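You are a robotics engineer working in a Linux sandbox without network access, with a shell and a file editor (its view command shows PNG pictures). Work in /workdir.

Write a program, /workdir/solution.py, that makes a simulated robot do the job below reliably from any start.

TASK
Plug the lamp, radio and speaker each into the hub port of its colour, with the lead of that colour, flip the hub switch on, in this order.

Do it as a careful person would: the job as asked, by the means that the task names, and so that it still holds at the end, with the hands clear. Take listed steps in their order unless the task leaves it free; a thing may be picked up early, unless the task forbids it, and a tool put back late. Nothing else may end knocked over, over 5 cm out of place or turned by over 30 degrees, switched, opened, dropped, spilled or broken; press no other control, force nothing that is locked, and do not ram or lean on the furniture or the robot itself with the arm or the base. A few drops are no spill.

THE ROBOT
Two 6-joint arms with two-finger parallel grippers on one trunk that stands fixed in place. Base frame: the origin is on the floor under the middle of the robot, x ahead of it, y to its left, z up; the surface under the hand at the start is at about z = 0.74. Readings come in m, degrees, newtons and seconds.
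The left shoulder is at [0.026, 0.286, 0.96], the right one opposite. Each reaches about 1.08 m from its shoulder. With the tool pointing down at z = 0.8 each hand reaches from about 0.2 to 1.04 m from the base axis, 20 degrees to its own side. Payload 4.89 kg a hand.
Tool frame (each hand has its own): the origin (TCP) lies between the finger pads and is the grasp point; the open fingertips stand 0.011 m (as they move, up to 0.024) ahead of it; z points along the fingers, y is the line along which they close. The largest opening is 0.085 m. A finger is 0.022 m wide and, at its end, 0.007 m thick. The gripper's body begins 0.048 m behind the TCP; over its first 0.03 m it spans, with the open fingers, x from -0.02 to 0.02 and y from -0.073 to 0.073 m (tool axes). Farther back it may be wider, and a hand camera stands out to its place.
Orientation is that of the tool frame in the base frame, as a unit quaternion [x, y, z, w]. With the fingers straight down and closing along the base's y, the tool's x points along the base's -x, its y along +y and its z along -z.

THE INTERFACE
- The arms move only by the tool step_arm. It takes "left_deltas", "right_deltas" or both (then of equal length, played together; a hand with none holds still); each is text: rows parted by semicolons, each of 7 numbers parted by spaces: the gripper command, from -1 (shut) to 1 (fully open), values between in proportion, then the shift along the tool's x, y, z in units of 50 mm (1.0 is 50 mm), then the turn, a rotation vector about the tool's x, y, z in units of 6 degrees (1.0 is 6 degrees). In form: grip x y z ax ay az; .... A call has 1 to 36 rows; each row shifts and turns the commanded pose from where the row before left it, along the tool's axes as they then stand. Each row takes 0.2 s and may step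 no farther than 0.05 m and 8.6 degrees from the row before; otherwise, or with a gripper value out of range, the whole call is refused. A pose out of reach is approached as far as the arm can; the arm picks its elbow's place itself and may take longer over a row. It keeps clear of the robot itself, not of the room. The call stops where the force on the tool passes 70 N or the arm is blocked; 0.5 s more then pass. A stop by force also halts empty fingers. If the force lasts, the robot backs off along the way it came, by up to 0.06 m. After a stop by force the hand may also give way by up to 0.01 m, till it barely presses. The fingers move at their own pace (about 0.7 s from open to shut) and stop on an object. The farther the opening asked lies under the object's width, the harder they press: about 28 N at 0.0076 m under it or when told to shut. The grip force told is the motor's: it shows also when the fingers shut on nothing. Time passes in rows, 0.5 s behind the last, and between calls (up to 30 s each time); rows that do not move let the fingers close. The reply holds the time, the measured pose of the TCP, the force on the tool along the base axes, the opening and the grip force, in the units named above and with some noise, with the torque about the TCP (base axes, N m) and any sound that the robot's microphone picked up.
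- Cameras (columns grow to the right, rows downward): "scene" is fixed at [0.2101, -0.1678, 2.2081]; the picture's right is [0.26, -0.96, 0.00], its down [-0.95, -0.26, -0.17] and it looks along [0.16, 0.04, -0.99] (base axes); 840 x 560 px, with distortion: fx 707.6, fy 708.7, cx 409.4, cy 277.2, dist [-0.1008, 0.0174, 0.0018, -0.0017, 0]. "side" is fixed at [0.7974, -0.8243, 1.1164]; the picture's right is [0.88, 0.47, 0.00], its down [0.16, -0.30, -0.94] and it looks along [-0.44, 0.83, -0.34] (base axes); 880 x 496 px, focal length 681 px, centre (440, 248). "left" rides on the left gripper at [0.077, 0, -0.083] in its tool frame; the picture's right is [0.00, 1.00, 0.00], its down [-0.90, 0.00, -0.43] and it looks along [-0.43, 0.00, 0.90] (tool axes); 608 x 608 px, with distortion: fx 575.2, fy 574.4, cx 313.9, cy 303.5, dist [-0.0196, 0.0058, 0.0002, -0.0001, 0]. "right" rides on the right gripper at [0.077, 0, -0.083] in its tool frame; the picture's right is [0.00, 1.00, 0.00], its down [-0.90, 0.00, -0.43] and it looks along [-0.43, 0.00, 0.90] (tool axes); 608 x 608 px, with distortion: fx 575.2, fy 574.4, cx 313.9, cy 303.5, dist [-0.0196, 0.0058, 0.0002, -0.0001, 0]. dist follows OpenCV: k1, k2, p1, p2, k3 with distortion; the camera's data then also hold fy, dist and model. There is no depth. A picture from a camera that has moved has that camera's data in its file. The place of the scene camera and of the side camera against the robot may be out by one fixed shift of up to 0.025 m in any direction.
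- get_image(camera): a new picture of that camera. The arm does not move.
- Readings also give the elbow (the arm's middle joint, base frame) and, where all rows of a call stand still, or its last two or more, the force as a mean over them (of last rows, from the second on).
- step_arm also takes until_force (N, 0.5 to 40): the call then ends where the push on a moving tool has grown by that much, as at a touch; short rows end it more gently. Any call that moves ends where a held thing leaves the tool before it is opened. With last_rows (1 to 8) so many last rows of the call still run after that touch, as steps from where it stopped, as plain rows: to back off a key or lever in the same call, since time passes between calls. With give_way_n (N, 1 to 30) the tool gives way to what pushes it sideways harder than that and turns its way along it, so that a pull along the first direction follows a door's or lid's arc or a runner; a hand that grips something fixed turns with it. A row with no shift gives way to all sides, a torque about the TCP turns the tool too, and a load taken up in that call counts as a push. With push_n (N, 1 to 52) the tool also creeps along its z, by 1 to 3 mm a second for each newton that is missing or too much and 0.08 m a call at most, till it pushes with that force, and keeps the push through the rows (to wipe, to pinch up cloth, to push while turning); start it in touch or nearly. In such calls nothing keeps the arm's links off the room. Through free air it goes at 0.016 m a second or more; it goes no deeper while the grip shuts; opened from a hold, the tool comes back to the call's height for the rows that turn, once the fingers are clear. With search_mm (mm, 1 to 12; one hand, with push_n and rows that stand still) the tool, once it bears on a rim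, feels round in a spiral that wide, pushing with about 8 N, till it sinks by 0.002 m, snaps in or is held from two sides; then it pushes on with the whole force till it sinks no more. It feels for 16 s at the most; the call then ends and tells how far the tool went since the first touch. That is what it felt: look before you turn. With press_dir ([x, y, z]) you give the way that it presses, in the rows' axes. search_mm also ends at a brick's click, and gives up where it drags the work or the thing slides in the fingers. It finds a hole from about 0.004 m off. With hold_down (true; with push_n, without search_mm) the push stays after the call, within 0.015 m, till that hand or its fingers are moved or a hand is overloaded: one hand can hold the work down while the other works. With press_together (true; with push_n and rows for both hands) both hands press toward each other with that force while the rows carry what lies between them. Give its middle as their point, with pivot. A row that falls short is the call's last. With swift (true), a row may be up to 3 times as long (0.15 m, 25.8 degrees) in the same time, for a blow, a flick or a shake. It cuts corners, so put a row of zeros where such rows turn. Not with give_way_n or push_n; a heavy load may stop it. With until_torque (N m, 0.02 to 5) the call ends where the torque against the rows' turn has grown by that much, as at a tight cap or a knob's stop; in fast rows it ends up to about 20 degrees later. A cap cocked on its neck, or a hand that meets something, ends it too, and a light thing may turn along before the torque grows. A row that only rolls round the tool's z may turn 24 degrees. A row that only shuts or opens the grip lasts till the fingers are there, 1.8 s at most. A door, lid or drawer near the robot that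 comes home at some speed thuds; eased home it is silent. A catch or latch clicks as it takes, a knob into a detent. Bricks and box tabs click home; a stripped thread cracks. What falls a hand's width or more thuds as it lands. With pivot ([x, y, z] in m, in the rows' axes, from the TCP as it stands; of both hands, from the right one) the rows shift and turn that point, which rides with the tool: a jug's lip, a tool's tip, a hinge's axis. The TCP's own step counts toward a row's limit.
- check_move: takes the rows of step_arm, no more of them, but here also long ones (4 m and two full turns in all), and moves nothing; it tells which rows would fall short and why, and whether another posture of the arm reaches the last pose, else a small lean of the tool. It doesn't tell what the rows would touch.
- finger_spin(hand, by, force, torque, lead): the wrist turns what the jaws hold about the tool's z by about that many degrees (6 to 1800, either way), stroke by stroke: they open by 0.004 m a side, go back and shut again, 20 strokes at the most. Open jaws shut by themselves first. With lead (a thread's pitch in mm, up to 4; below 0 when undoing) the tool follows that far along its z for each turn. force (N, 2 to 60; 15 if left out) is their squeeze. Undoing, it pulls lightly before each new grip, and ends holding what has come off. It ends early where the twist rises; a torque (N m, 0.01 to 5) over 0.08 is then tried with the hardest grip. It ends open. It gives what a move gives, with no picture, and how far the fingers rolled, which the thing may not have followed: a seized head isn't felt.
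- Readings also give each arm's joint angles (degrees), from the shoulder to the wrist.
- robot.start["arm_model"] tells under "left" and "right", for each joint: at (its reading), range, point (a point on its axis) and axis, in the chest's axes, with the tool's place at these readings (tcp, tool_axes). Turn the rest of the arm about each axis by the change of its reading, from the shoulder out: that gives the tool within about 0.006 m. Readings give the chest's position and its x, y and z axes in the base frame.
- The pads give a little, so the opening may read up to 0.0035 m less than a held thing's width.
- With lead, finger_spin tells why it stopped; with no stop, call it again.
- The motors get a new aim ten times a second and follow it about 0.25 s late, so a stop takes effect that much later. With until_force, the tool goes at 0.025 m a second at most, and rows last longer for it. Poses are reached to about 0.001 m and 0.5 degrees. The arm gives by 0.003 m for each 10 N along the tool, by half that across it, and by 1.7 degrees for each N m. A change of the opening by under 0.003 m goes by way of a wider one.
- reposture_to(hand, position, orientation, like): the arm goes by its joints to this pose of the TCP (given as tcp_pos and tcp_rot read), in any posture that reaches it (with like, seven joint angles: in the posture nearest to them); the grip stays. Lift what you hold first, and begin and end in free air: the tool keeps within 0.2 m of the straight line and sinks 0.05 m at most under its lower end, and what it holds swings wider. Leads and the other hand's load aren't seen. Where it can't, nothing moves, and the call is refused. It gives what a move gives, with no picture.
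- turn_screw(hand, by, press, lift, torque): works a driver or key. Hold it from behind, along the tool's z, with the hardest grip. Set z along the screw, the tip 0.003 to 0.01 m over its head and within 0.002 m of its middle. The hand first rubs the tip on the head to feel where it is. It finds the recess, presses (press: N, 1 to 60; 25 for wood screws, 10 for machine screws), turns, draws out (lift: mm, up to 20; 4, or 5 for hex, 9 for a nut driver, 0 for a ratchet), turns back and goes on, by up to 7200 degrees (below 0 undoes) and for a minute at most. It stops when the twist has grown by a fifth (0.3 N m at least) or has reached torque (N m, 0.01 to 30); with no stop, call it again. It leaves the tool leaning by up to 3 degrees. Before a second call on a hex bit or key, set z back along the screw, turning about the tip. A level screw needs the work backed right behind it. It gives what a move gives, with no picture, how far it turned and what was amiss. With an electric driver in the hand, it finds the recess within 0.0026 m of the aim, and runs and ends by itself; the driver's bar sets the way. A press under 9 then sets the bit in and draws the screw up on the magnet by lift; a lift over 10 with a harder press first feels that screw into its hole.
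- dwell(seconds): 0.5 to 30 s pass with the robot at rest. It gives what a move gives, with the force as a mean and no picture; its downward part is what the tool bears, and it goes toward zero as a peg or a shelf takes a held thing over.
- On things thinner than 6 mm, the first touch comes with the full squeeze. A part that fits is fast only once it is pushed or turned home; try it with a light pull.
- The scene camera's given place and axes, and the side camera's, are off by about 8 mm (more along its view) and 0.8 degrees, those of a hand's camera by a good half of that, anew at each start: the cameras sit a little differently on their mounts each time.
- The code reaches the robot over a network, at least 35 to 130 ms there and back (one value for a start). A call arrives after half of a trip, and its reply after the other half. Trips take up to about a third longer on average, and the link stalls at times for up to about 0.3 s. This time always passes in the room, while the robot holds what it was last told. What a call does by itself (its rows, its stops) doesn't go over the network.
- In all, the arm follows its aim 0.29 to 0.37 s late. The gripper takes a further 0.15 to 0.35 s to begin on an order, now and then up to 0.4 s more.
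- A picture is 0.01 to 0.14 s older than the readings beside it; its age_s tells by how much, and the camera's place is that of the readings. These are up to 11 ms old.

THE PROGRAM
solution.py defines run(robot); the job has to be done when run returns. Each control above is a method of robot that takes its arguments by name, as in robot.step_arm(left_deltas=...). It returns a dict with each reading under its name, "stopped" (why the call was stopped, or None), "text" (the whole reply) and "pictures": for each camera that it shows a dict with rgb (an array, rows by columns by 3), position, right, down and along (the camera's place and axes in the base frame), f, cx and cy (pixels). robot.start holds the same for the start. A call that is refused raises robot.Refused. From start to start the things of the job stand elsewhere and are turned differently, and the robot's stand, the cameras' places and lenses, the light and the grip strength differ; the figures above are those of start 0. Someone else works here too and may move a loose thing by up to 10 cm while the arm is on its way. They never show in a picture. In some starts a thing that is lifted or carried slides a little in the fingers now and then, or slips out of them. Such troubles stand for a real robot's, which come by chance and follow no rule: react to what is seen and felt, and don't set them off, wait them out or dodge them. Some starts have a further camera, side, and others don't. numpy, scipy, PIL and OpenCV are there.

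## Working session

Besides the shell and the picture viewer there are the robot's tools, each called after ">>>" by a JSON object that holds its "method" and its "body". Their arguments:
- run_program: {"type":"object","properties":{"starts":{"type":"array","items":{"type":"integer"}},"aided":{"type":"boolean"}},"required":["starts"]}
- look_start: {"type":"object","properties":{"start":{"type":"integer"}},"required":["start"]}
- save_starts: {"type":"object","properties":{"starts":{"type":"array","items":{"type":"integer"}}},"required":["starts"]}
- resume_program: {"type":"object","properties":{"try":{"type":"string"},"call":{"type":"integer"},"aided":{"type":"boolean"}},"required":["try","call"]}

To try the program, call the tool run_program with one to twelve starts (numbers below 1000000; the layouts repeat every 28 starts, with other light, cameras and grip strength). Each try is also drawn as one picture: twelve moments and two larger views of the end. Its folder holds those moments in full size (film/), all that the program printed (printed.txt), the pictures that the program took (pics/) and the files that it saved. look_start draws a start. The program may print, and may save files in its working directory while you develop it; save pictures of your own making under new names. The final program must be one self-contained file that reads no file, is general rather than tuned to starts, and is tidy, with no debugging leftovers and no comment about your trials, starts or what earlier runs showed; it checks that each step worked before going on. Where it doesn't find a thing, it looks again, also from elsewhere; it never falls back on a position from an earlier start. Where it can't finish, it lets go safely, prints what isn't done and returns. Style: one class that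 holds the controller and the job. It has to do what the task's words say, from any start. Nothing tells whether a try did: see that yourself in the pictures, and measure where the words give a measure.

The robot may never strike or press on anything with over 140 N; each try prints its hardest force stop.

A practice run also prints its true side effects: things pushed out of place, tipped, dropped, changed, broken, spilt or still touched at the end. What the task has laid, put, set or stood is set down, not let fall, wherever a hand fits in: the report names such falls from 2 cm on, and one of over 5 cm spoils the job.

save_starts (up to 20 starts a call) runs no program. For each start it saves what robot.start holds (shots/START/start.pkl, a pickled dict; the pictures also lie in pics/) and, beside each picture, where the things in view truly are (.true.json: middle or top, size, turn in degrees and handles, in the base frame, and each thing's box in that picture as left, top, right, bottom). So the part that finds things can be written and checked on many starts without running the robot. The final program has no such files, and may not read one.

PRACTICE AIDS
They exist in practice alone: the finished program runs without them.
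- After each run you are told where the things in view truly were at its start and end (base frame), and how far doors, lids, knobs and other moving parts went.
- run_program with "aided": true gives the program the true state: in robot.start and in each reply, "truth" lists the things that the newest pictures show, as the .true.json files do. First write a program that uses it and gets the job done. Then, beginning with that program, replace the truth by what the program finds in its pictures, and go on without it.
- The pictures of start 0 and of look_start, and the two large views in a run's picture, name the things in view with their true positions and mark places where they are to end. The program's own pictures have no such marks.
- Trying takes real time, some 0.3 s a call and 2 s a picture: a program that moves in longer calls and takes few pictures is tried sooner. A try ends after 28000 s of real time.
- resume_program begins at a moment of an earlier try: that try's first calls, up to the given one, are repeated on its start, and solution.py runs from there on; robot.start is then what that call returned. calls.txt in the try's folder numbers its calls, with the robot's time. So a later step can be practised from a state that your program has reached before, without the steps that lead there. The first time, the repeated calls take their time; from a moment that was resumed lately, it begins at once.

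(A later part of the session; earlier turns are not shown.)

View /workdir/v/e.png

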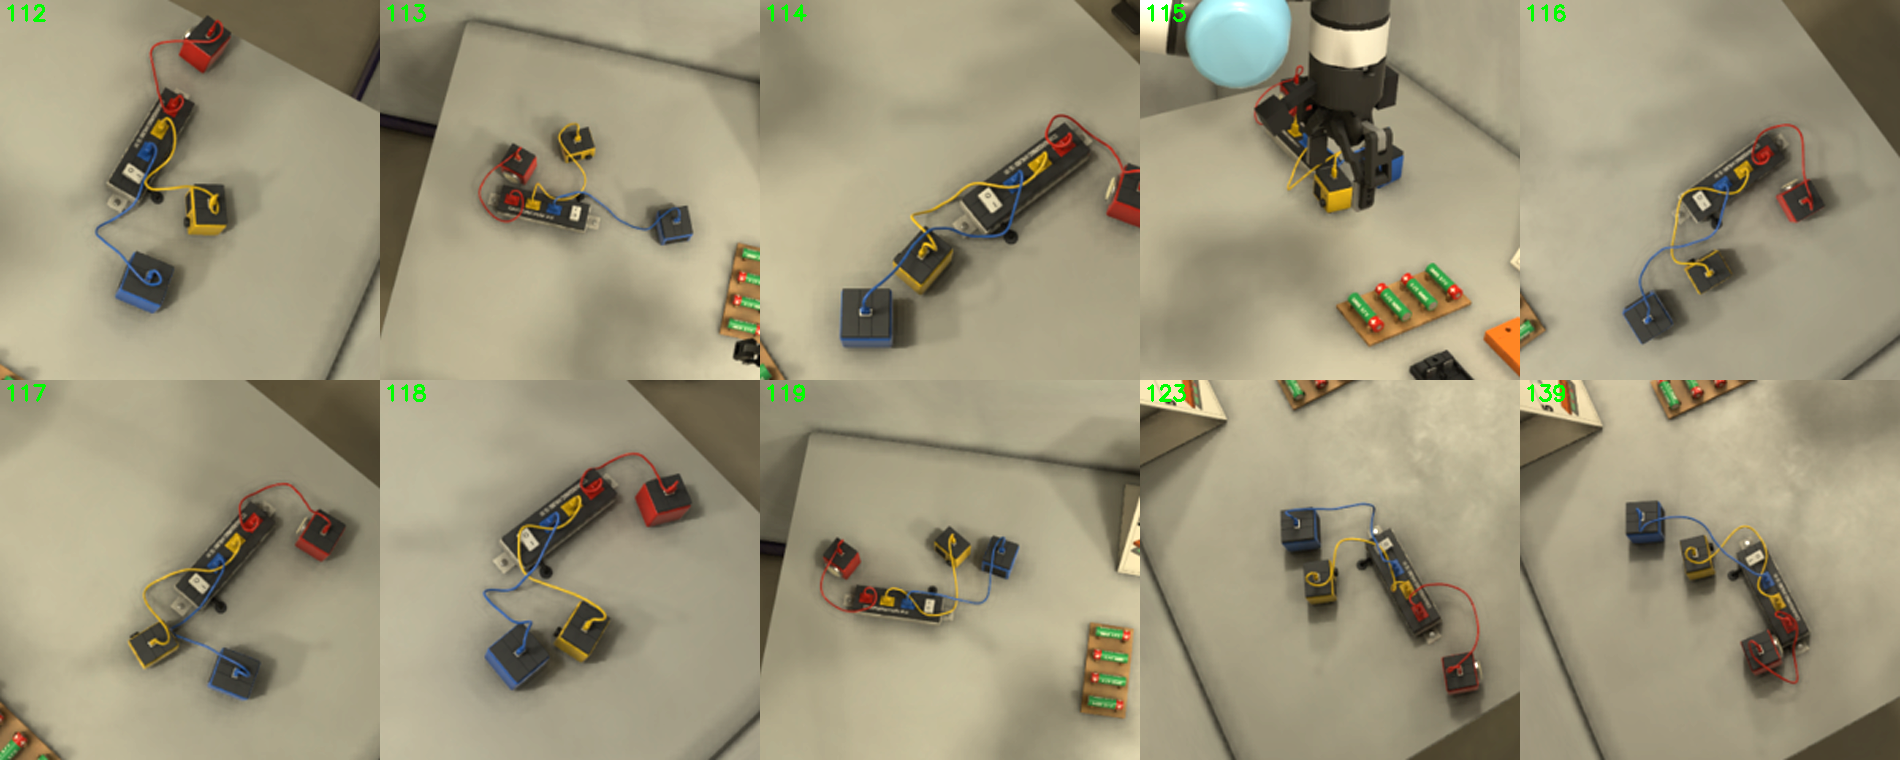

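>>> {"method": "run_program", "body": {"starts": [120,121,122,124,125,126,127,128,129]}}

```text
start 120: the program ran to its end; ended at 679 s after 380 calls; force stops 0; side effects: none; picture: runs/039_start120/film.png
truly, at the start (base frame, m): short red lead middle [0.623, -0.042, 0.743]; red lead usb-a plug middle [0.621, 0.153, 0.744], turned -169.0 degrees; red lead usb-c plug middle [0.605, -0.233, 0.743], turned -7.0 degrees; short yellow lead middle [0.595, 0.086, 0.742]; yellow lead usb-a plug middle [0.566, 0.274, 0.744], turned -168.0 degrees; yellow lead usb-c plug middle [0.681, -0.074, 0.744], turned 35.0 degrees; short blue lead middle [0.66, 0.042, 0.742]; blue lead usb-a plug middle [0.649, 0.237, 0.744], turned -177.0 degrees; blue lead usb-c plug middle [0.667, -0.15, 0.743], turned -2.0 degrees; hub switch middle [0.695, 0.04, 0.772], turned to -12.0 degrees (shut -12.0, open 12.0); red lamp middle [0.753, 0.253, 0.77], turned -74.0 degrees; green cell middle [0.563, -0.31, 0.761], turned -90.0 degrees; green cell middle [0.608, -0.31, 0.761], turned 90.0 degrees; green cell middle [0.653, -0.31, 0.761], turned 90.0 degrees; yellow radio middle [0.716, -0.06, 0.766], turned -90.0 degrees; cell rest middle [0.63, -0.31, 0.75], turned -90.0 degrees
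truly, at the end (base frame, m): short red lead middle [0.702, 0.206, 0.789]; red lead usb-a plug middle [0.695, 0.16, 0.777], turned -91.0 degrees; red lead usb-c plug middle [0.755, 0.254, 0.807], turned -73.0 degrees; short yellow lead middle [0.697, 0.006, 0.788]; yellow lead usb-a plug middle [0.695, 0.12, 0.777], turned -90.0 degrees; yellow lead usb-c plug middle [0.719, -0.06, 0.799], turned -89.0 degrees; short blue lead middle [0.769, -0.001, 0.793]; blue lead usb-a plug middle [0.695, 0.08, 0.777], turned -91.0 degrees; blue lead usb-c plug middle [0.823, -0.059, 0.805], turned 55.0 degrees; hub switch middle [0.695, 0.04, 0.772], turned to 12.0 degrees (shut -12.0, open 12.0); battery case middle [0.595, -0.52, 0.751], turned -90.0 degrees; green cell middle [0.563, -0.31, 0.761], turned -90.0 degrees; green cell middle [0.608, -0.31, 0.761], turned 90.0 degrees; cell rest middle [0.63, -0.31, 0.75], turned -90.0 degrees; green cell middle [0.653, -0.31, 0.761], turned 90.0 degrees; orange case lid middle [0.72, -0.52, 0.748], turned -90.0 degrees
truly, parts that move: hub switch turns from -12 (shut) to 12 (open) degrees: -12 at the start, -12 to 12 on the way, 12 at the end

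start 121: the program ran to its end; ended at 509 s after 299 calls; force stops 0; side effects: none; picture: runs/039_start121/film.png
truly, at the start (base frame, m): short red lead middle [0.58, -0.002, 0.742]; red lead usb-a plug middle [0.532, 0.188, 0.744], turned -168.0 degrees; red lead usb-c plug middle [0.622, -0.189, 0.743], turned 12.0 degrees; short yellow lead middle [0.581, 0.077, 0.742]; yellow lead usb-a plug middle [0.53, 0.265, 0.744], turned -166.0 degrees; yellow lead usb-c plug middle [0.625, -0.11, 0.743], turned 9.0 degrees; short blue lead middle [0.547, 0.002, 0.743]; blue lead usb-a plug middle [0.59, 0.192, 0.744], turned 170.0 degrees; blue lead usb-c plug middle [0.509, -0.185, 0.743], turned -12.0 degrees; hub switch middle [0.645, 0.04, 0.772], turned to -12.0 degrees (shut -12.0, open 12.0); red lamp middle [0.68, 0.262, 0.77], turned -80.0 degrees; green cell middle [0.513, -0.31, 0.761], turned -90.0 degrees; green cell middle [0.558, -0.31, 0.761], turned 90.0 degrees; green cell middle [0.603, -0.31, 0.761], turned 90.0 degrees; cell rest middle [0.58, -0.31, 0.75], turned -90.0 degrees; green cell middle [0.648, -0.31, 0.761], turned -90.0 degrees
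truly, at the end (base frame, m): short red lead middle [0.645, 0.219, 0.788]; red lead usb-a plug middle [0.645, 0.16, 0.777], turned -91.0 degrees; red lead usb-c plug middle [0.682, 0.262, 0.807], turned -80.0 degrees; short yellow lead middle [0.646, 0.03, 0.785]; yellow lead usb-a plug middle [0.645, 0.12, 0.777], turned -91.0 degrees; yellow lead usb-c plug middle [0.683, -0.018, 0.8], turned -103.0 degrees; short blue lead middle [0.698, -0.034, 0.8]; blue lead usb-a plug middle [0.645, 0.08, 0.777], turned -91.0 degrees; blue lead usb-c plug middle [0.77, -0.111, 0.805], turned -106.0 degrees; hub switch middle [0.645, 0.04, 0.772], turned to 12.0 degrees (shut -12.0, open 12.0); battery case middle [0.545, -0.52, 0.751], turned -90.0 degrees; green cell middle [0.513, -0.31, 0.761], turned -90.0 degrees; green cell middle [0.558, -0.31, 0.761], turned 90.0 degrees; green cell middle [0.603, -0.31, 0.761], turned 90.0 degrees; cell rest middle [0.58, -0.31, 0.75], turned -90.0 degrees; orange case lid middle [0.67, -0.52, 0.748], turned -90.0 degrees
truly, parts that move: hub switch turns from -12 (shut) to 12 (open) degrees: -12 at the start, -12 to 12 on the way, 12 at the end

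start 122: the program ran to its end; ended at 506 s after 304 calls; force stops 0; side effects: none; picture: runs/039_start122/film.png
truly, at the start (base frame, m): short red lead middle [0.527, -0.037, 0.742]; red lead usb-a plug middle [0.528, 0.159, 0.744], turned 180.0 degrees; red lead usb-c plug middle [0.526, -0.229, 0.743], turned 0.0 degrees; short yellow lead middle [0.564, 0.034, 0.742]; yellow lead usb-a plug middle [0.571, 0.23, 0.744], turned 178.0 degrees; yellow lead usb-c plug middle [0.556, -0.158, 0.743], turned -2.0 degrees; short blue lead middle [0.471, -0.034, 0.742]; blue lead usb-a plug middle [0.494, 0.16, 0.744], turned 173.0 degrees; blue lead usb-c plug middle [0.447, -0.225, 0.743], turned -7.0 degrees; hub switch middle [0.645, -0.01, 0.772], turned to -12.0 degrees (shut -12.0, open 12.0); red lamp middle [0.715, 0.143, 0.77], turned -88.0 degrees; green cell middle [0.603, -0.36, 0.761], turned 90.0 degrees; green cell middle [0.558, -0.36, 0.761], turned 90.0 degrees; green cell middle [0.648, -0.36, 0.761], turned -90.0 degrees; green cell middle [0.513, -0.36, 0.761], turned -90.0 degrees; yellow radio middle [0.636, -0.117, 0.766], turned -64.0 degrees
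truly, at the end (base frame, m): short red lead middle [0.649, 0.134, 0.788]; red lead usb-a plug middle [0.645, 0.11, 0.777], turned -91.0 degrees; red lead usb-c plug middle [0.718, 0.143, 0.808], turned 94.0 degrees; short yellow lead middle [0.622, -0.033, 0.786]; yellow lead usb-a plug middle [0.645, 0.07, 0.777], turned -90.0 degrees; yellow lead usb-c plug middle [0.638, -0.116, 0.8], turned -63.0 degrees; short blue lead middle [0.715, -0.047, 0.789]; blue lead usb-a plug middle [0.645, 0.03, 0.777], turned -91.0 degrees; blue lead usb-c plug middle [0.776, -0.083, 0.805], turned -82.0 degrees; hub switch middle [0.645, -0.01, 0.772], turned to 12.0 degrees (shut -12.0, open 12.0); green cell middle [0.513, -0.36, 0.761], turned -90.0 degrees; green cell middle [0.558, -0.36, 0.761], turned 90.0 degrees; battery case middle [0.545, -0.57, 0.751], turned -90.0 degrees; green cell middle [0.603, -0.36, 0.761], turned 90.0 degrees; cell rest middle [0.58, -0.36, 0.75], turned -90.0 degrees; green cell middle [0.648, -0.36, 0.761], turned -90.0 degrees
truly, parts that move: hub switch turns from -12 (shut) to 12 (open) degrees: -12 at the start, -12 to 12 on the way, 12 at the end

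start 124: the program ran to its end; ended at 542 s after 322 calls; force stops 0; side effects: none; picture: runs/039_start124/film.png
truly, at the start (base frame, m): short red lead middle [0.646, -0.039, 0.742]; red lead usb-a plug middle [0.641, 0.157, 0.746], turned -179.0 degrees; red lead usb-c plug middle [0.65, -0.231, 0.743], turned 1.0 degrees; short yellow lead middle [0.632, 0.089, 0.742]; yellow lead usb-a plug middle [0.67, 0.281, 0.744], turned 169.0 degrees; yellow lead usb-c plug middle [0.594, -0.099, 0.743], turned -11.0 degrees; short blue lead middle [0.509, 0.045, 0.742]; blue lead usb-a plug middle [0.539, 0.239, 0.744], turned 171.0 degrees; blue lead usb-c plug middle [0.479, -0.144, 0.743], turned -9.0 degrees; hub switch middle [0.695, 0.04, 0.772], turned to -12.0 degrees (shut -12.0, open 12.0); red lamp middle [0.771, 0.191, 0.77], turned -82.0 degrees; green cell middle [0.563, -0.31, 0.761], turned -90.0 degrees; green cell middle [0.608, -0.31, 0.761], turned 90.0 degrees; green cell middle [0.653, -0.31, 0.761], turned 90.0 degrees; blue speaker middle [0.728, -0.147, 0.769], turned -66.0 degrees; cell rest middle [0.63, -0.31, 0.75], turned -90.0 degrees
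truly, at the end (base frame, m): short red lead middle [0.729, 0.198, 0.79]; red lead usb-a plug middle [0.695, 0.16, 0.777], turned -90.0 degrees; red lead usb-c plug middle [0.774, 0.191, 0.808], turned -81.0 degrees; short yellow lead middle [0.689, 0.013, 0.785]; yellow lead usb-a plug middle [0.695, 0.12, 0.777], turned -90.0 degrees; yellow lead usb-c plug middle [0.721, -0.057, 0.8], turned -73.0 degrees; short blue lead middle [0.703, -0.042, 0.792]; blue lead usb-a plug middle [0.695, 0.08, 0.777], turned -90.0 degrees; blue lead usb-c plug middle [0.728, -0.147, 0.806], turned -66.0 degrees; hub switch middle [0.695, 0.04, 0.772], turned to 12.0 degrees (shut -12.0, open 12.0); battery case middle [0.595, -0.52, 0.751], turned -90.0 degrees; green cell middle [0.563, -0.31, 0.761], turned -90.0 degrees; green cell middle [0.608, -0.31, 0.761], turned 90.0 degrees; cell rest middle [0.63, -0.31, 0.75], turned -90.0 degrees; green cell middle [0.653, -0.31, 0.761], turned 90.0 degrees; orange case lid middle [0.72, -0.52, 0.748], turned -90.0 degrees
truly, parts that move: hub switch turns from -12 (shut) to 12 (open) degrees: -12 at the start, -12 to 12 on the way, 12 at the end

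start 125: the program ran to its end; ended at 534 s after 322 calls; force stops 0; side effects: none; picture: runs/039_start125/film.png
truly, at the start (base frame, m): short red lead middle [0.628, -0.037, 0.743]; red lead usb-a plug middle [0.59, 0.151, 0.744], turned -168.0 degrees; red lead usb-c plug middle [0.705, -0.209, 0.743], turned 28.0 degrees; short yellow lead middle [0.686, -0.003, 0.742]; yellow lead usb-a plug middle [0.741, 0.184, 0.744], turned 163.0 degrees; yellow lead usb-c plug middle [0.625, -0.186, 0.743], turned -19.0 degrees; short blue lead middle [0.481, -0.021, 0.742]; blue lead usb-a plug middle [0.434, 0.169, 0.744], turned -166.0 degrees; blue lead usb-c plug middle [0.526, -0.207, 0.743], turned 14.0 degrees; hub switch middle [0.645, 0.04, 0.772], turned to -12.0 degrees (shut -12.0, open 12.0); green cell middle [0.513, -0.31, 0.761], turned -90.0 degrees; green cell middle [0.558, -0.31, 0.761], turned 90.0 degrees; red lamp middle [0.634, 0.269, 0.77], turned -98.0 degrees; green cell middle [0.603, -0.31, 0.761], turned 90.0 degrees; cell rest middle [0.58, -0.31, 0.75], turned -90.0 degrees; green cell middle [0.648, -0.31, 0.761], turned -90.0 degrees
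truly, at the end (base frame, m): short red lead middle [0.621, 0.211, 0.787]; red lead usb-a plug middle [0.645, 0.16, 0.777], turned -91.0 degrees; short yellow lead middle [0.682, 0.047, 0.792]; yellow lead usb-a plug middle [0.645, 0.12, 0.777], turned -90.0 degrees; yellow lead usb-c plug middle [0.754, 0.031, 0.8], turned -63.0 degrees; short blue lead middle [0.672, -0.032, 0.789]; blue lead usb-a plug middle [0.645, 0.08, 0.777], turned -91.0 degrees; blue lead usb-c plug middle [0.724, -0.098, 0.806], turned -98.0 degrees; hub switch middle [0.645, 0.04, 0.772], turned to 12.0 degrees (shut -12.0, open 12.0); battery case middle [0.545, -0.52, 0.751], turned -90.0 degrees; green cell middle [0.513, -0.31, 0.761], turned -90.0 degrees; green cell middle [0.558, -0.31, 0.761], turned 90.0 degrees; green cell middle [0.603, -0.31, 0.761], turned 90.0 degrees; cell rest middle [0.58, -0.31, 0.75], turned -90.0 degrees; orange case lid middle [0.67, -0.52, 0.748], turned -90.0 degrees; green cell middle [0.648, -0.31, 0.761], turned -90.0 degrees
truly, parts that move: hub switch turns from -12 (shut) to 12 (open) degrees: -12 at the start, -12 to 12 on the way, 12 at the end

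start 126: the program ran to its end; ended at 548 s after 349 calls; force stops 0; side effects: none; picture: runs/039_start126/film.png
truly, at the start (base frame, m): short red lead middle [0.568, -0.004, 0.742]; red lead usb-a plug middle [0.529, 0.188, 0.744], turned -169.0 degrees; red lead usb-c plug middle [0.603, -0.193, 0.743], turned 11.0 degrees; short yellow lead middle [0.543, -0.109, 0.742]; yellow lead usb-a plug middle [0.502, 0.079, 0.744], turned -151.0 degrees; yellow lead usb-c plug middle [0.553, -0.3, 0.743], turned 2.0 degrees; short blue lead middle [0.443, -0.074, 0.742]; blue lead usb-a plug middle [0.405, 0.118, 0.744], turned -169.0 degrees; blue lead usb-c plug middle [0.481, -0.262, 0.743], turned 11.0 degrees; hub switch middle [0.645, -0.06, 0.772], turned to -12.0 degrees (shut -12.0, open 12.0); green cell middle [0.558, -0.41, 0.761], turned 90.0 degrees; green cell middle [0.513, -0.41, 0.761], turned -90.0 degrees; green cell middle [0.603, -0.41, 0.761], turned 90.0 degrees; cell rest middle [0.58, -0.41, 0.75], turned -90.0 degrees; green cell middle [0.648, -0.41, 0.761], turned -90.0 degrees; red lamp middle [0.721, 0.078, 0.77], turned -59.0 degrees
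truly, at the end (base frame, m): short red lead middle [0.677, 0.094, 0.789]; red lead usb-a plug middle [0.645, 0.06, 0.777], turned -91.0 degrees; red lead usb-c plug middle [0.723, 0.08, 0.808], turned -60.0 degrees; short yellow lead middle [0.682, -0.061, 0.792]; yellow lead usb-a plug middle [0.645, 0.02, 0.777], turned -91.0 degrees; yellow lead usb-c plug middle [0.744, -0.116, 0.8], turned -124.0 degrees; short blue lead middle [0.693, -0.145, 0.793]; blue lead usb-a plug middle [0.645, -0.02, 0.777], turned -91.0 degrees; blue lead usb-c plug middle [0.742, -0.22, 0.806], turned -67.0 degrees; hub switch middle [0.645, -0.06, 0.772], turned to 12.0 degrees (shut -12.0, open 12.0); green cell middle [0.513, -0.41, 0.761], turned -90.0 degrees; green cell middle [0.558, -0.41, 0.761], turned 90.0 degrees; green cell middle [0.603, -0.41, 0.761], turned 90.0 degrees; cell rest middle [0.58, -0.41, 0.75], turned -90.0 degrees; battery case middle [0.545, -0.62, 0.751], turned -90.0 degrees; green cell middle [0.648, -0.41, 0.761], turned -90.0 degrees
truly, parts that move: hub switch turns from -12 (shut) to 12 (open) degrees: -12 at the start, -12 to 12 on the way, 12 at the end

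start 127: the program ran to its end; ended at 479 s after 303 calls; force stops 0; side effects: none; picture: runs/039_start127/film.png
truly, at the start (base frame, m): short red lead middle [0.518, -0.054, 0.742]; red lead usb-a plug middle [0.546, 0.14, 0.744], turned 172.0 degrees; red lead usb-c plug middle [0.491, -0.244, 0.743], turned -8.0 degrees; short yellow lead middle [0.56, 0.055, 0.742]; yellow lead usb-a plug middle [0.575, 0.25, 0.744], turned 176.0 degrees; yellow lead usb-c plug middle [0.545, -0.137, 0.743], turned -4.0 degrees; short blue lead middle [0.582, -0.021, 0.742]; blue lead usb-a plug middle [0.598, 0.174, 0.744], turned 175.0 degrees; blue lead usb-c plug middle [0.565, -0.212, 0.743], turned -5.0 degrees; hub switch middle [0.645, -0.01, 0.772], turned to -12.0 degrees (shut -12.0, open 12.0); green cell middle [0.648, -0.36, 0.761], turned -90.0 degrees; green cell middle [0.603, -0.36, 0.761], turned 90.0 degrees; green cell middle [0.558, -0.36, 0.761], turned 90.0 degrees; cell rest middle [0.58, -0.36, 0.75], turned -90.0 degrees; red lamp middle [0.706, 0.095, 0.77], turned -116.0 degrees; power bank leaflet middle [0.874, -0.57, 0.873], turned -90.0 degrees
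truly, at the end (base frame, m): short red lead middle [0.661, 0.119, 0.79]; red lead usb-a plug middle [0.645, 0.11, 0.777], turned -90.0 degrees; red lead usb-c plug middle [0.709, 0.094, 0.808], turned -115.0 degrees; short yellow lead middle [0.621, -0.035, 0.785]; yellow lead usb-a plug middle [0.645, 0.07, 0.777], turned -90.0 degrees; yellow lead usb-c plug middle [0.633, -0.118, 0.799], turned -91.0 degrees; short blue lead middle [0.673, -0.053, 0.787]; blue lead usb-a plug middle [0.645, 0.03, 0.777], turned -90.0 degrees; blue lead usb-c plug middle [0.725, -0.088, 0.805], turned -54.0 degrees; hub switch middle [0.645, -0.01, 0.772], turned to 12.0 degrees (shut -12.0, open 12.0); green cell middle [0.513, -0.36, 0.761], turned -90.0 degrees; green cell middle [0.558, -0.36, 0.761], turned 90.0 degrees; battery case middle [0.545, -0.57, 0.751], turned -90.0 degrees; green cell middle [0.603, -0.36, 0.761], turned 90.0 degrees; cell rest middle [0.58, -0.36, 0.75], turned -90.0 degrees; green cell middle [0.648, -0.36, 0.761], turned -90.0 degrees
truly, parts that move: hub switch turns from -12 (shut) to 12 (open) degrees: -12 at the start, -12 to 12 on the way, 12 at the end

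start 128: the program ran to its end; ended at 626 s after 341 calls; force stops 0; side effects: none; picture: runs/039_start128/film.png
truly, at the start (base frame, m): short red lead middle [0.634, 0.002, 0.743]; red lead usb-a plug middle [0.662, 0.194, 0.744], turned 173.0 degrees; red lead usb-c plug middle [0.578, -0.18, 0.743], turned -17.0 degrees; short yellow lead middle [0.615, 0.013, 0.742]; yellow lead usb-a plug middle [0.599, 0.207, 0.744], turned -178.0 degrees; yellow lead usb-c plug middle [0.627, -0.177, 0.743], turned 1.0 degrees; short blue lead middle [0.494, 0.016, 0.742]; blue lead usb-a plug middle [0.531, 0.208, 0.744], turned 169.0 degrees; blue lead usb-c plug middle [0.457, -0.172, 0.743], turned -11.0 degrees; hub switch middle [0.695, 0.04, 0.772], turned to -12.0 degrees (shut -12.0, open 12.0); green cell middle [0.563, -0.31, 0.761], turned -90.0 degrees; red lamp middle [0.774, 0.185, 0.77], turned -106.0 degrees; green cell middle [0.608, -0.31, 0.761], turned 90.0 degrees; green cell middle [0.653, -0.31, 0.761], turned 90.0 degrees; cell rest middle [0.63, -0.31, 0.75], turned -90.0 degrees; green cell middle [0.698, -0.31, 0.761], turned -90.0 degrees
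truly, at the end (base frame, m): short red lead middle [0.721, 0.189, 0.793]; red lead usb-a plug middle [0.695, 0.16, 0.777], turned -90.0 degrees; red lead usb-c plug middle [0.777, 0.184, 0.808], turned -106.0 degrees; short yellow lead middle [0.669, 0.016, 0.786]; yellow lead usb-a plug middle [0.695, 0.12, 0.777], turned -90.0 degrees; yellow lead usb-c plug middle [0.679, -0.069, 0.8], turned -79.0 degrees; short blue lead middle [0.727, -0.009, 0.789]; blue lead usb-a plug middle [0.695, 0.08, 0.777], turned -90.0 degrees; blue lead usb-c plug middle [0.775, -0.059, 0.806], turned -115.0 degrees; hub switch middle [0.695, 0.04, 0.772], turned to 12.0 degrees (shut -12.0, open 12.0); battery case middle [0.595, -0.52, 0.751], turned -90.0 degrees; green cell middle [0.563, -0.31, 0.761], turned -90.0 degrees; green cell middle [0.608, -0.31, 0.761], turned 90.0 degrees; cell rest middle [0.63, -0.31, 0.75], turned -90.0 degrees; green cell middle [0.653, -0.31, 0.761], turned 90.0 degrees; orange case lid middle [0.72, -0.52, 0.748], turned -90.0 degrees
truly, parts that move: hub switch turns from -12 (shut) to 12 (open) degrees: -12 at the start, -12 to 12 on the way, 12 at the end

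start 129: the program ran to its end; ended at 481 s after 298 calls; force stops 0; side effects: none; picture: runs/039_start129/film.png
truly, at the start (base frame, m): short red lead middle [0.563, -0.06, 0.742]; red lead usb-a plug middle [0.542, 0.131, 0.744], turned 174.0 degrees; red lead usb-c plug middle [0.576, -0.249, 0.743], turned 3.0 degrees; short yellow lead middle [0.534, 0.028, 0.743]; yellow lead usb-a plug middle [0.519, 0.223, 0.744], turned -175.0 degrees; yellow lead usb-c plug middle [0.554, -0.163, 0.743], turned -1.0 degrees; short blue lead middle [0.554, -0.013, 0.743]; blue lead usb-a plug middle [0.591, 0.179, 0.744], turned 167.0 degrees; blue lead usb-c plug middle [0.506, -0.199, 0.743], turned -13.0 degrees; hub switch middle [0.645, -0.01, 0.772], turned to -12.0 degrees (shut -12.0, open 12.0); red lamp middle [0.697, 0.186, 0.77], turned -70.0 degrees; green cell middle [0.603, -0.36, 0.761], turned 90.0 degrees; green cell middle [0.648, -0.36, 0.761], turned -90.0 degrees; green cell middle [0.558, -0.36, 0.761], turned 90.0 degrees; green cell middle [0.513, -0.36, 0.761], turned -90.0 degrees; cell rest middle [0.58, -0.36, 0.75], turned -90.0 degrees
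truly, at the end (base frame, m): short red lead middle [0.643, 0.158, 0.786]; red lead usb-a plug middle [0.645, 0.11, 0.777], turned -90.0 degrees; red lead usb-c plug middle [0.7, 0.187, 0.808], turned 111.0 degrees; short yellow lead middle [0.636, -0.036, 0.784]; yellow lead usb-a plug middle [0.645, 0.07, 0.777], turned -91.0 degrees; yellow lead usb-c plug middle [0.665, -0.111, 0.8], turned -86.0 degrees; short blue lead middle [0.658, -0.095, 0.794]; blue lead usb-a plug middle [0.645, 0.03, 0.777], turned -90.0 degrees; blue lead usb-c plug middle [0.692, -0.194, 0.805], turned -108.0 degrees; hub switch middle [0.645, -0.01, 0.772], turned to 12.0 degrees (shut -12.0, open 12.0); green cell middle [0.513, -0.36, 0.761], turned -90.0 degrees; green cell middle [0.558, -0.36, 0.761], turned 90.0 degrees; battery case middle [0.545, -0.57, 0.751], turned -90.0 degrees; green cell middle [0.603, -0.36, 0.761], turned 90.0 degrees; cell rest middle [0.58, -0.36, 0.75], turned -90.0 degrees; green cell middle [0.648, -0.36, 0.761], turned -90.0 degrees
truly, parts that move: hub switch turns from -12 (shut) to 12 (open) degrees: -12 at the start, -12 to 12 on the way, 12 at the end
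```

>>> {"method": "run_program", "body": {"starts": [130,131,132,133,134,135,136,137,138]}}

```text
start 130: the program ran to its end; ended at 563 s after 332 calls; force stops 0; side effects: none; picture: runs/040_start130/film.png
truly, at the start (base frame, m): short red lead middle [0.549, 0.03, 0.743]; red lead usb-a plug middle [0.531, 0.218, 0.744], turned 179.0 degrees; red lead usb-c plug middle [0.609, -0.148, 0.743], turned 13.0 degrees; short yellow lead middle [0.569, 0.039, 0.742]; yellow lead usb-a plug middle [0.6, 0.231, 0.744], turned 171.0 degrees; yellow lead usb-c plug middle [0.538, -0.148, 0.743], turned -4.0 degrees; short blue lead middle [0.476, -0.028, 0.742]; blue lead usb-a plug middle [0.477, 0.167, 0.744], turned 180.0 degrees; blue lead usb-c plug middle [0.475, -0.22, 0.743], turned 0.0 degrees; hub switch middle [0.645, -0.01, 0.772], turned to -12.0 degrees (shut -12.0, open 12.0); green cell middle [0.513, -0.36, 0.761], turned -90.0 degrees; green cell middle [0.558, -0.36, 0.761], turned 90.0 degrees; green cell middle [0.603, -0.36, 0.761], turned 90.0 degrees; cell rest middle [0.58, -0.36, 0.75], turned -90.0 degrees; green cell middle [0.648, -0.36, 0.761], turned -90.0 degrees; red lamp middle [0.671, 0.21, 0.77], turned -78.0 degrees
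truly, at the end (base frame, m): short red lead middle [0.633, 0.157, 0.784]; red lead usb-a plug middle [0.645, 0.11, 0.777], turned -91.0 degrees; red lead usb-c plug middle [0.674, 0.211, 0.807], turned 102.0 degrees; short yellow lead middle [0.675, -0.007, 0.793]; yellow lead usb-a plug middle [0.645, 0.07, 0.777], turned -90.0 degrees; yellow lead usb-c plug middle [0.744, -0.028, 0.799], turned -85.0 degrees; short blue lead middle [0.658, -0.066, 0.791]; blue lead usb-a plug middle [0.645, 0.03, 0.777], turned -90.0 degrees; blue lead usb-c plug middle [0.716, -0.108, 0.805], turned -76.0 degrees; hub switch middle [0.645, -0.01, 0.772], turned to 12.0 degrees (shut -12.0, open 12.0); green cell middle [0.513, -0.36, 0.761], turned -90.0 degrees; green cell middle [0.558, -0.36, 0.761], turned 90.0 degrees; battery case middle [0.545, -0.57, 0.751], turned -90.0 degrees; green cell middle [0.603, -0.36, 0.761], turned 90.0 degrees; cell rest middle [0.58, -0.36, 0.75], turned -90.0 degrees; green cell middle [0.648, -0.36, 0.761], turned -90.0 degrees
truly, parts that move: hub switch turns from -12 (shut) to 12 (open) degrees: -12 at the start, -12 to 12 on the way, 12 at the end

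start 131: the program ran to its end; ended at 739 s after 405 calls; force stops 0; side effects: none; picture: runs/040_start131/film.png
truly, at the start (base frame, m): short red lead middle [0.697, 0.152, 0.742]; red lead usb-a plug middle [0.722, 0.344, 0.744], turned 173.0 degrees; red lead usb-c plug middle [0.627, -0.015, 0.743], turned -47.0 degrees; short yellow lead middle [0.702, 0.053, 0.742]; yellow lead usb-a plug middle [0.718, 0.248, 0.744], turned 175.0 degrees; yellow lead usb-c plug middle [0.685, -0.138, 0.743], turned -5.0 degrees; short blue lead middle [0.545, 0.098, 0.742]; blue lead usb-a plug middle [0.484, 0.284, 0.744], turned -162.0 degrees; blue lead usb-c plug middle [0.604, -0.085, 0.743], turned 18.0 degrees; hub switch middle [0.745, 0.09, 0.772], turned to -12.0 degrees (shut -12.0, open 12.0); green cell middle [0.613, -0.26, 0.761], turned -90.0 degrees; green cell middle [0.658, -0.26, 0.761], turned 90.0 degrees; green cell middle [0.703, -0.26, 0.761], turned 90.0 degrees; cell rest middle [0.68, -0.26, 0.75], turned -90.0 degrees; yellow radio middle [0.742, -0.017, 0.766], turned -91.0 degrees; green cell middle [0.748, -0.26, 0.761], turned -90.0 degrees
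truly, at the end (base frame, m): short red lead middle [0.776, 0.268, 0.793]; red lead usb-a plug middle [0.745, 0.21, 0.777], turned -90.0 degrees; red lead usb-c plug middle [0.828, 0.296, 0.808], turned -95.0 degrees; short yellow lead middle [0.718, 0.081, 0.784]; yellow lead usb-a plug middle [0.745, 0.17, 0.777], turned -90.0 degrees; yellow lead usb-c plug middle [0.745, -0.018, 0.8], turned 89.0 degrees; short blue lead middle [0.771, 0.039, 0.789]; blue lead usb-a plug middle [0.745, 0.13, 0.777], turned -91.0 degrees; blue lead usb-c plug middle [0.825, -0.014, 0.806], turned -70.0 degrees; hub switch middle [0.745, 0.09, 0.772], turned to 12.0 degrees (shut -12.0, open 12.0); battery case middle [0.645, -0.47, 0.751], turned -90.0 degrees; green cell middle [0.613, -0.26, 0.761], turned -90.0 degrees; green cell middle [0.658, -0.26, 0.761], turned 90.0 degrees; cell rest middle [0.68, -0.26, 0.75], turned -90.0 degrees; green cell middle [0.703, -0.26, 0.761], turned 90.0 degrees
truly, parts that move: hub switch turns from -12 (shut) to 12 (open) degrees: -12 at the start, -12 to 12 on the way, 12 at the end
yellow lead: a move was stopped: stopped in row 9 (left hand): the held thing left the tool; the commanded pose is now the measured one
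yellow lead: a move was stopped: stopped in row 8 (left hand): the held thing left the tool; the commanded pose is now the measured one

start 132: the program ran to its end; ended at 556 s after 328 calls; force stops 0; side effects: none; picture: runs/040_start132/film.png
truly, at the start (base frame, m): short red lead middle [0.593, -0.073, 0.742]; red lead usb-a plug middle [0.568, 0.119, 0.744], turned 179.0 degrees; red lead usb-c plug middle [0.633, -0.261, 0.743], turned 13.0 degrees; short yellow lead middle [0.524, 0.055, 0.742]; yellow lead usb-a plug middle [0.557, 0.248, 0.744], turned 171.0 degrees; yellow lead usb-c plug middle [0.494, -0.134, 0.743], turned -9.0 degrees; short blue lead middle [0.441, -0.01, 0.742]; blue lead usb-a plug middle [0.399, 0.181, 0.744], turned -167.0 degrees; blue lead usb-c plug middle [0.483, -0.198, 0.743], turned 13.0 degrees; hub switch middle [0.645, -0.01, 0.772], turned to -12.0 degrees (shut -12.0, open 12.0); green cell middle [0.648, -0.36, 0.761], turned -90.0 degrees; green cell middle [0.603, -0.36, 0.761], turned 90.0 degrees; green cell middle [0.558, -0.36, 0.761], turned 90.0 degrees; cell rest middle [0.58, -0.36, 0.75], turned -90.0 degrees; green cell middle [0.513, -0.36, 0.761], turned -90.0 degrees; red lamp middle [0.752, 0.128, 0.77], turned -110.0 degrees
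truly, at the end (base frame, m): short red lead middle [0.702, 0.135, 0.798]; red lead usb-a plug middle [0.645, 0.11, 0.777], turned -90.0 degrees; red lead usb-c plug middle [0.756, 0.126, 0.808], turned -109.0 degrees; short yellow lead middle [0.643, -0.041, 0.792]; yellow lead usb-a plug middle [0.645, 0.07, 0.777], turned -91.0 degrees; yellow lead usb-c plug middle [0.672, -0.116, 0.799], turned -80.0 degrees; short blue lead middle [0.685, -0.068, 0.807]; blue lead usb-a plug middle [0.645, 0.03, 0.777], turned -90.0 degrees; blue lead usb-c plug middle [0.76, -0.132, 0.806], turned -58.0 degrees; hub switch middle [0.645, -0.01, 0.772], turned to 11.9 degrees (shut -12.0, open 12.0); green cell middle [0.513, -0.36, 0.761], turned -90.0 degrees; green cell middle [0.558, -0.36, 0.761], turned 90.0 degrees; battery case middle [0.545, -0.57, 0.751], turned -90.0 degrees; green cell middle [0.603, -0.36, 0.761], turned 90.0 degrees; cell rest middle [0.58, -0.36, 0.75], turned -90.0 degrees; green cell middle [0.648, -0.36, 0.761], turned -90.0 degrees
truly, parts that move: hub switch turns from -12 (shut) to 12 (open) degrees: -12 at the start, -12 to 12 on the way, 11.9 at the end

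start 133: the program ran to its end; ended at 602 s after 357 calls; force stops 0; side effects: none; picture: runs/040_start133/film.png
truly, at the start (base frame, m): short red lead middle [0.605, -0.18, 0.742]; red lead usb-a plug middle [0.601, 0.016, 0.744], turned -179.0 degrees; red lead usb-c plug middle [0.609, -0.372, 0.743], turned 1.0 degrees; short yellow lead middle [0.575, -0.122, 0.742]; yellow lead usb-a plug middle [0.572, 0.074, 0.744], turned -179.0 degrees; yellow lead usb-c plug middle [0.578, -0.313, 0.743], turned 1.0 degrees; short blue lead middle [0.467, -0.2, 0.742]; blue lead usb-a plug middle [0.478, -0.005, 0.744], turned 177.0 degrees; blue lead usb-c plug middle [0.456, -0.392, 0.743], turned -3.0 degrees; hub switch middle [0.645, -0.11, 0.772], turned to -12.0 degrees (shut -12.0, open 12.0); red lamp middle [0.733, 0.0, 0.77], turned -123.0 degrees; green cell middle [0.513, -0.46, 0.761], turned -90.0 degrees; green cell middle [0.558, -0.46, 0.761], turned 90.0 degrees; green cell middle [0.603, -0.46, 0.761], turned 90.0 degrees; cell rest middle [0.58, -0.46, 0.75], turned -90.0 degrees; green cell middle [0.648, -0.46, 0.761], turned -90.0 degrees
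truly, at the end (base frame, m): short red lead middle [0.689, 0.015, 0.797]; red lead usb-a plug middle [0.645, 0.01, 0.777], turned -91.0 degrees; red lead usb-c plug middle [0.737, -0.002, 0.808], turned -123.0 degrees; short yellow lead middle [0.623, -0.132, 0.786]; yellow lead usb-a plug middle [0.645, -0.03, 0.777], turned -91.0 degrees; yellow lead usb-c plug middle [0.636, -0.217, 0.8], turned -94.0 degrees; short blue lead middle [0.663, -0.153, 0.789]; blue lead usb-a plug middle [0.645, -0.07, 0.777], turned -90.0 degrees; blue lead usb-c plug middle [0.72, -0.2, 0.805], turned 82.0 degrees; hub switch middle [0.645, -0.11, 0.772], turned to 12.0 degrees (shut -12.0, open 12.0); green cell middle [0.513, -0.46, 0.761], turned -90.0 degrees; green cell middle [0.558, -0.46, 0.761], turned 90.0 degrees; green cell middle [0.603, -0.46, 0.761], turned 90.0 degrees; cell rest middle [0.58, -0.46, 0.75], turned -90.0 degrees; green cell middle [0.648, -0.46, 0.761], turned -90.0 degrees; battery case middle [0.545, -0.67, 0.751], turned -90.0 degrees
truly, parts that move: hub switch turns from -12 (shut) to 12 (open) degrees: -12 at the start, -12 to 12 on the way, 12 at the end

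start 134: the program ran to its end; ended at 556 s after 336 calls; force stops 0; side effects: none; picture: runs/040_start134/film.png
truly, at the start (base frame, m): short red lead middle [0.498, 0.109, 0.742]; red lead usb-a plug middle [0.498, 0.305, 0.744], turned 180.0 degrees; red lead usb-c plug middle [0.497, -0.083, 0.743], turned 0.0 degrees; short yellow lead middle [0.576, 0.021, 0.742]; yellow lead usb-a plug middle [0.576, 0.217, 0.744], turned 180.0 degrees; yellow lead usb-c plug middle [0.576, -0.17, 0.743], turned 0.0 degrees; short blue lead middle [0.466, -0.026, 0.742]; blue lead usb-a plug middle [0.444, 0.168, 0.744], turned -174.0 degrees; blue lead usb-c plug middle [0.487, -0.217, 0.743], turned 6.0 degrees; hub switch middle [0.645, 0.04, 0.772], turned to -12.0 degrees (shut -12.0, open 12.0); red lamp middle [0.679, 0.271, 0.77], turned -100.0 degrees; green cell middle [0.513, -0.31, 0.761], turned -90.0 degrees; green cell middle [0.558, -0.31, 0.761], turned 90.0 degrees; green cell middle [0.603, -0.31, 0.761], turned 90.0 degrees; cell rest middle [0.58, -0.31, 0.75], turned -90.0 degrees; green cell middle [0.648, -0.31, 0.761], turned -90.0 degrees
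truly, at the end (base frame, m): short red lead middle [0.638, 0.215, 0.789]; red lead usb-a plug middle [0.645, 0.16, 0.777], turned -90.0 degrees; red lead usb-c plug middle [0.682, 0.271, 0.808], turned -99.0 degrees; short yellow lead middle [0.615, 0.026, 0.786]; yellow lead usb-a plug middle [0.645, 0.12, 0.777], turned -90.0 degrees; yellow lead usb-c plug middle [0.626, -0.058, 0.8], turned -49.0 degrees; short blue lead middle [0.693, -0.037, 0.786]; blue lead usb-a plug middle [0.645, 0.08, 0.777], turned -91.0 degrees; blue lead usb-c plug middle [0.718, -0.145, 0.805], turned -69.0 degrees; hub switch middle [0.645, 0.04, 0.772], turned to 12.0 degrees (shut -12.0, open 12.0); battery case middle [0.545, -0.52, 0.751], turned -90.0 degrees; green cell middle [0.513, -0.31, 0.761], turned -90.0 degrees; green cell middle [0.558, -0.31, 0.761], turned 90.0 degrees; green cell middle [0.603, -0.31, 0.761], turned 90.0 degrees; cell rest middle [0.58, -0.31, 0.75], turned -90.0 degrees; orange case lid middle [0.67, -0.52, 0.748], turned -90.0 degrees
truly, parts that move: hub switch turns from -12 (shut) to 12 (open) degrees: -12 at the start, -12 to 12 on the way, 12 at the end
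yellow USB-C plug: a move was stopped: stopped in row 3 (right hand): the held thing left the tool; the commanded pose is now the measured one

start 135: the program ran to its end; ended at 627 s after 346 calls; force stops 0; side effects: none; picture: runs/040_start135/film.png
truly, at the start (base frame, m): short red lead middle [0.65, -0.009, 0.742]; red lead usb-a plug middle [0.702, 0.18, 0.744], turned 164.0 degrees; red lead usb-c plug middle [0.6, -0.194, 0.743], turned -15.0 degrees; short yellow lead middle [0.706, 0.084, 0.742]; yellow lead usb-a plug middle [0.675, 0.276, 0.744], turned -170.0 degrees; yellow lead usb-c plug middle [0.741, -0.104, 0.743], turned 13.0 degrees; short blue lead middle [0.564, 0.104, 0.742]; blue lead usb-a plug middle [0.602, 0.296, 0.744], turned 169.0 degrees; blue lead usb-c plug middle [0.526, -0.084, 0.743], turned -11.0 degrees; hub switch middle [0.745, 0.04, 0.772], turned to -12.0 degrees (shut -12.0, open 12.0); green cell middle [0.613, -0.31, 0.761], turned -90.0 degrees; green cell middle [0.658, -0.31, 0.761], turned 90.0 degrees; green cell middle [0.703, -0.31, 0.761], turned 90.0 degrees; cell rest middle [0.68, -0.31, 0.75], turned -90.0 degrees; green cell middle [0.748, -0.31, 0.761], turned -90.0 degrees; battery case middle [0.645, -0.52, 0.751], turned -90.0 degrees
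truly, at the end (base frame, m): short red lead middle [0.764, 0.2, 0.794]; red lead usb-a plug middle [0.745, 0.16, 0.777], turned -89.0 degrees; red lead usb-c plug middle [0.823, 0.22, 0.807], turned -57.0 degrees; short yellow lead middle [0.754, 0.022, 0.787]; yellow lead usb-a plug middle [0.745, 0.12, 0.777], turned -91.0 degrees; yellow lead usb-c plug middle [0.795, -0.034, 0.8], turned -104.0 degrees; short blue lead middle [0.801, -0.021, 0.798]; blue lead usb-a plug middle [0.745, 0.08, 0.777], turned -91.0 degrees; blue lead usb-c plug middle [0.883, -0.084, 0.805], turned -110.0 degrees; hub switch middle [0.745, 0.04, 0.772], turned to 12.0 degrees (shut -12.0, open 12.0); green cell middle [0.613, -0.31, 0.761], turned -90.0 degrees; battery case middle [0.645, -0.52, 0.751], turned -90.0 degrees; green cell middle [0.658, -0.31, 0.761], turned 90.0 degrees; cell rest middle [0.68, -0.31, 0.75], turned -90.0 degrees; green cell middle [0.703, -0.31, 0.761], turned 90.0 degrees
truly, parts that move: hub switch turns from -12 (shut) to 12 (open) degrees: -12 at the start, -12 to 12 on the way, 12 at the end

start 136: the program ran to its end; ended at 581 s after 333 calls; force stops 0; side effects: none; picture: runs/040_start136/film.png
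truly, at the start (base frame, m): short red lead middle [0.58, -0.138, 0.742]; red lead usb-a plug middle [0.587, 0.056, 0.744], turned 172.0 degrees; red lead usb-c plug middle [0.572, -0.329, 0.743], turned -2.0 degrees; short yellow lead middle [0.592, 0.014, 0.743]; yellow lead usb-a plug middle [0.638, 0.202, 0.744], turned 169.0 degrees; yellow lead usb-c plug middle [0.524, -0.163, 0.743], turned -18.0 degrees; short blue lead middle [0.493, 0.002, 0.742]; blue lead usb-a plug middle [0.537, 0.192, 0.744], turned 167.0 degrees; blue lead usb-c plug middle [0.449, -0.185, 0.743], turned -13.0 degrees; hub switch middle [0.645, -0.06, 0.772], turned to -12.0 degrees (shut -12.0, open 12.0); green cell middle [0.558, -0.41, 0.761], turned 90.0 degrees; green cell middle [0.603, -0.41, 0.761], turned 90.0 degrees; red lamp middle [0.706, 0.057, 0.77], turned -86.0 degrees; green cell middle [0.513, -0.41, 0.761], turned -90.0 degrees; green cell middle [0.648, -0.41, 0.761], turned -90.0 degrees; cell rest middle [0.58, -0.41, 0.75], turned -90.0 degrees
truly, at the end (base frame, m): short red lead middle [0.651, 0.071, 0.789]; red lead usb-a plug middle [0.645, 0.06, 0.777], turned -90.0 degrees; red lead usb-c plug middle [0.709, 0.057, 0.807], turned 95.0 degrees; short yellow lead middle [0.623, -0.082, 0.79]; yellow lead usb-a plug middle [0.645, 0.02, 0.777], turned -91.0 degrees; yellow lead usb-c plug middle [0.629, -0.156, 0.8], turned -95.0 degrees; short blue lead middle [0.692, -0.14, 0.788]; blue lead usb-a plug middle [0.645, -0.02, 0.777], turned -90.0 degrees; blue lead usb-c plug middle [0.742, -0.223, 0.805], turned -91.0 degrees; hub switch middle [0.645, -0.06, 0.772], turned to 12.0 degrees (shut -12.0, open 12.0); green cell middle [0.513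, -0.41, 0.761], turned -90.0 degrees; green cell middle [0.558, -0.41, 0.761], turned 90.0 degrees; green cell middle [0.603, -0.41, 0.761], turned 90.0 degrees; cell rest middle [0.58, -0.41, 0.75], turned -90.0 degrees; battery case middle [0.545, -0.62, 0.751], turned -90.0 degrees; green cell middle [0.648, -0.41, 0.761], turned -90.0 degrees
truly, parts that move: hub switch turns from -12 (shut) to 12 (open) degrees: -12 at the start, -12 to 12 on the way, 12 at the end

start 137: the program ran to its end; ended at 701 s after 379 calls; force stops 0; side effects: none; picture: runs/040_start137/film.png
truly, at the start (base frame, m): short red lead middle [0.682, -0.038, 0.742]; red lead usb-a plug middle [0.664, 0.157, 0.744], turned -175.0 degrees; red lead usb-c plug middle [0.7, -0.229, 0.743], turned 5.0 degrees; short yellow lead middle [0.749, 0.007, 0.742]; yellow lead usb-a plug middle [0.76, 0.202, 0.744], turned 177.0 degrees; yellow lead usb-c plug middle [0.738, -0.185, 0.743], turned -3.0 degrees; short blue lead middle [0.622, 0.042, 0.742]; blue lead usb-a plug middle [0.643, 0.237, 0.744], turned 174.0 degrees; blue lead usb-c plug middle [0.602, -0.149, 0.743], turned -6.0 degrees; hub switch middle [0.795, 0.04, 0.772], turned to -12.0 degrees (shut -12.0, open 12.0); green cell middle [0.663, -0.31, 0.761], turned -90.0 degrees; green cell middle [0.708, -0.31, 0.761], turned 90.0 degrees; green cell middle [0.753, -0.31, 0.761], turned 90.0 degrees; cell rest middle [0.73, -0.31, 0.75], turned -90.0 degrees; green cell middle [0.798, -0.31, 0.761], turned -90.0 degrees; battery case middle [0.695, -0.52, 0.751], turned -90.0 degrees
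truly, at the end (base frame, m): short red lead middle [0.81, 0.202, 0.789]; red lead usb-a plug middle [0.795, 0.16, 0.777], turned -90.0 degrees; red lead usb-c plug middle [0.866, 0.216, 0.807], turned -117.0 degrees; short yellow lead middle [0.808, 0.027, 0.791]; yellow lead usb-a plug middle [0.795, 0.12, 0.777], turned -90.0 degrees; yellow lead usb-c plug middle [0.837, -0.031, 0.8], turned 170.0 degrees; short blue lead middle [0.835, -0.035, 0.802]; blue lead usb-a plug middle [0.795, 0.08, 0.777], turned -89.0 degrees; blue lead usb-c plug middle [0.852, -0.137, 0.805], turned 89.0 degrees; hub switch middle [0.795, 0.04, 0.772], turned to 12.0 degrees (shut -12.0, open 12.0); green cell middle [0.663, -0.31, 0.761], turned -90.0 degrees; battery case middle [0.695, -0.52, 0.751], turned -90.0 degrees; green cell middle [0.708, -0.31, 0.761], turned 90.0 degrees
truly, parts that move: hub switch turns from -12 (shut) to 12 (open) degrees: -12 at the start, -12 to 12 on the way, 12 at the end
yellow USB-A plug: a move was stopped: stopped in row 1 (right hand): the held thing left the tool; the commanded pose is now the measured one

start 138: the program ran to its end; ended at 627 s after 357 calls; force stops 0; side effects: none; picture: runs/040_start138/film.png
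truly, at the start (base frame, m): short red lead middle [0.667, -0.042, 0.742]; red lead usb-a plug middle [0.641, 0.152, 0.744], turned -172.0 degrees; red lead usb-c plug middle [0.693, -0.233, 0.743], turned 8.0 degrees; short yellow lead middle [0.622, 0.054, 0.742]; yellow lead usb-a plug middle [0.607, 0.249, 0.744], turned -176.0 degrees; yellow lead usb-c plug middle [0.637, -0.138, 0.743], turned 4.0 degrees; short blue lead middle [0.512, 0.039, 0.742]; blue lead usb-a plug middle [0.497, 0.234, 0.744], turned -176.0 degrees; blue lead usb-c plug middle [0.526, -0.153, 0.743], turned 4.0 degrees; hub switch middle [0.695, 0.04, 0.772], turned to -12.0 degrees (shut -12.0, open 12.0); yellow radio middle [0.645, -0.042, 0.764], turned -88.0 degrees; green cell middle [0.563, -0.31, 0.761], turned -90.0 degrees; green cell middle [0.608, -0.31, 0.761], turned 90.0 degrees; green cell middle [0.653, -0.31, 0.761], turned 90.0 degrees; cell rest middle [0.63, -0.31, 0.75], turned -90.0 degrees; green cell middle [0.698, -0.31, 0.761], turned -90.0 degrees
truly, at the end (base frame, m): short red lead middle [0.726, 0.192, 0.795]; red lead usb-a plug middle [0.695, 0.16, 0.777], turned -91.0 degrees; red lead usb-c plug middle [0.763, 0.199, 0.808], turned -116.0 degrees; short yellow lead middle [0.701, 0.027, 0.787]; yellow lead usb-a plug middle [0.695, 0.12, 0.777], turned -90.0 degrees; yellow lead usb-c plug middle [0.756, -0.009, 0.8], turned 4.0 degrees; short blue lead middle [0.723, -0.016, 0.786]; blue lead usb-a plug middle [0.695, 0.08, 0.777], turned -90.0 degrees; blue lead usb-c plug middle [0.772, -0.093, 0.805], turned 71.0 degrees; hub switch middle [0.695, 0.04, 0.772], turned to 12.0 degrees (shut -12.0, open 12.0); battery case middle [0.595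, -0.52, 0.751], turned -90.0 degrees; green cell middle [0.563, -0.31, 0.761], turned -90.0 degrees; green cell middle [0.608, -0.31, 0.761], turned 90.0 degrees; cell rest middle [0.63, -0.31, 0.75], turned -90.0 degrees; green cell middle [0.653, -0.31, 0.761], turned 90.0 degrees; orange case lid middle [0.72, -0.52, 0.748], turned -90.0 degrees
truly, parts that move: hub switch turns from -12 (shut) to 12 (open) degrees: -12 at the start, -12 to 12 on the way, 12 at the end
```

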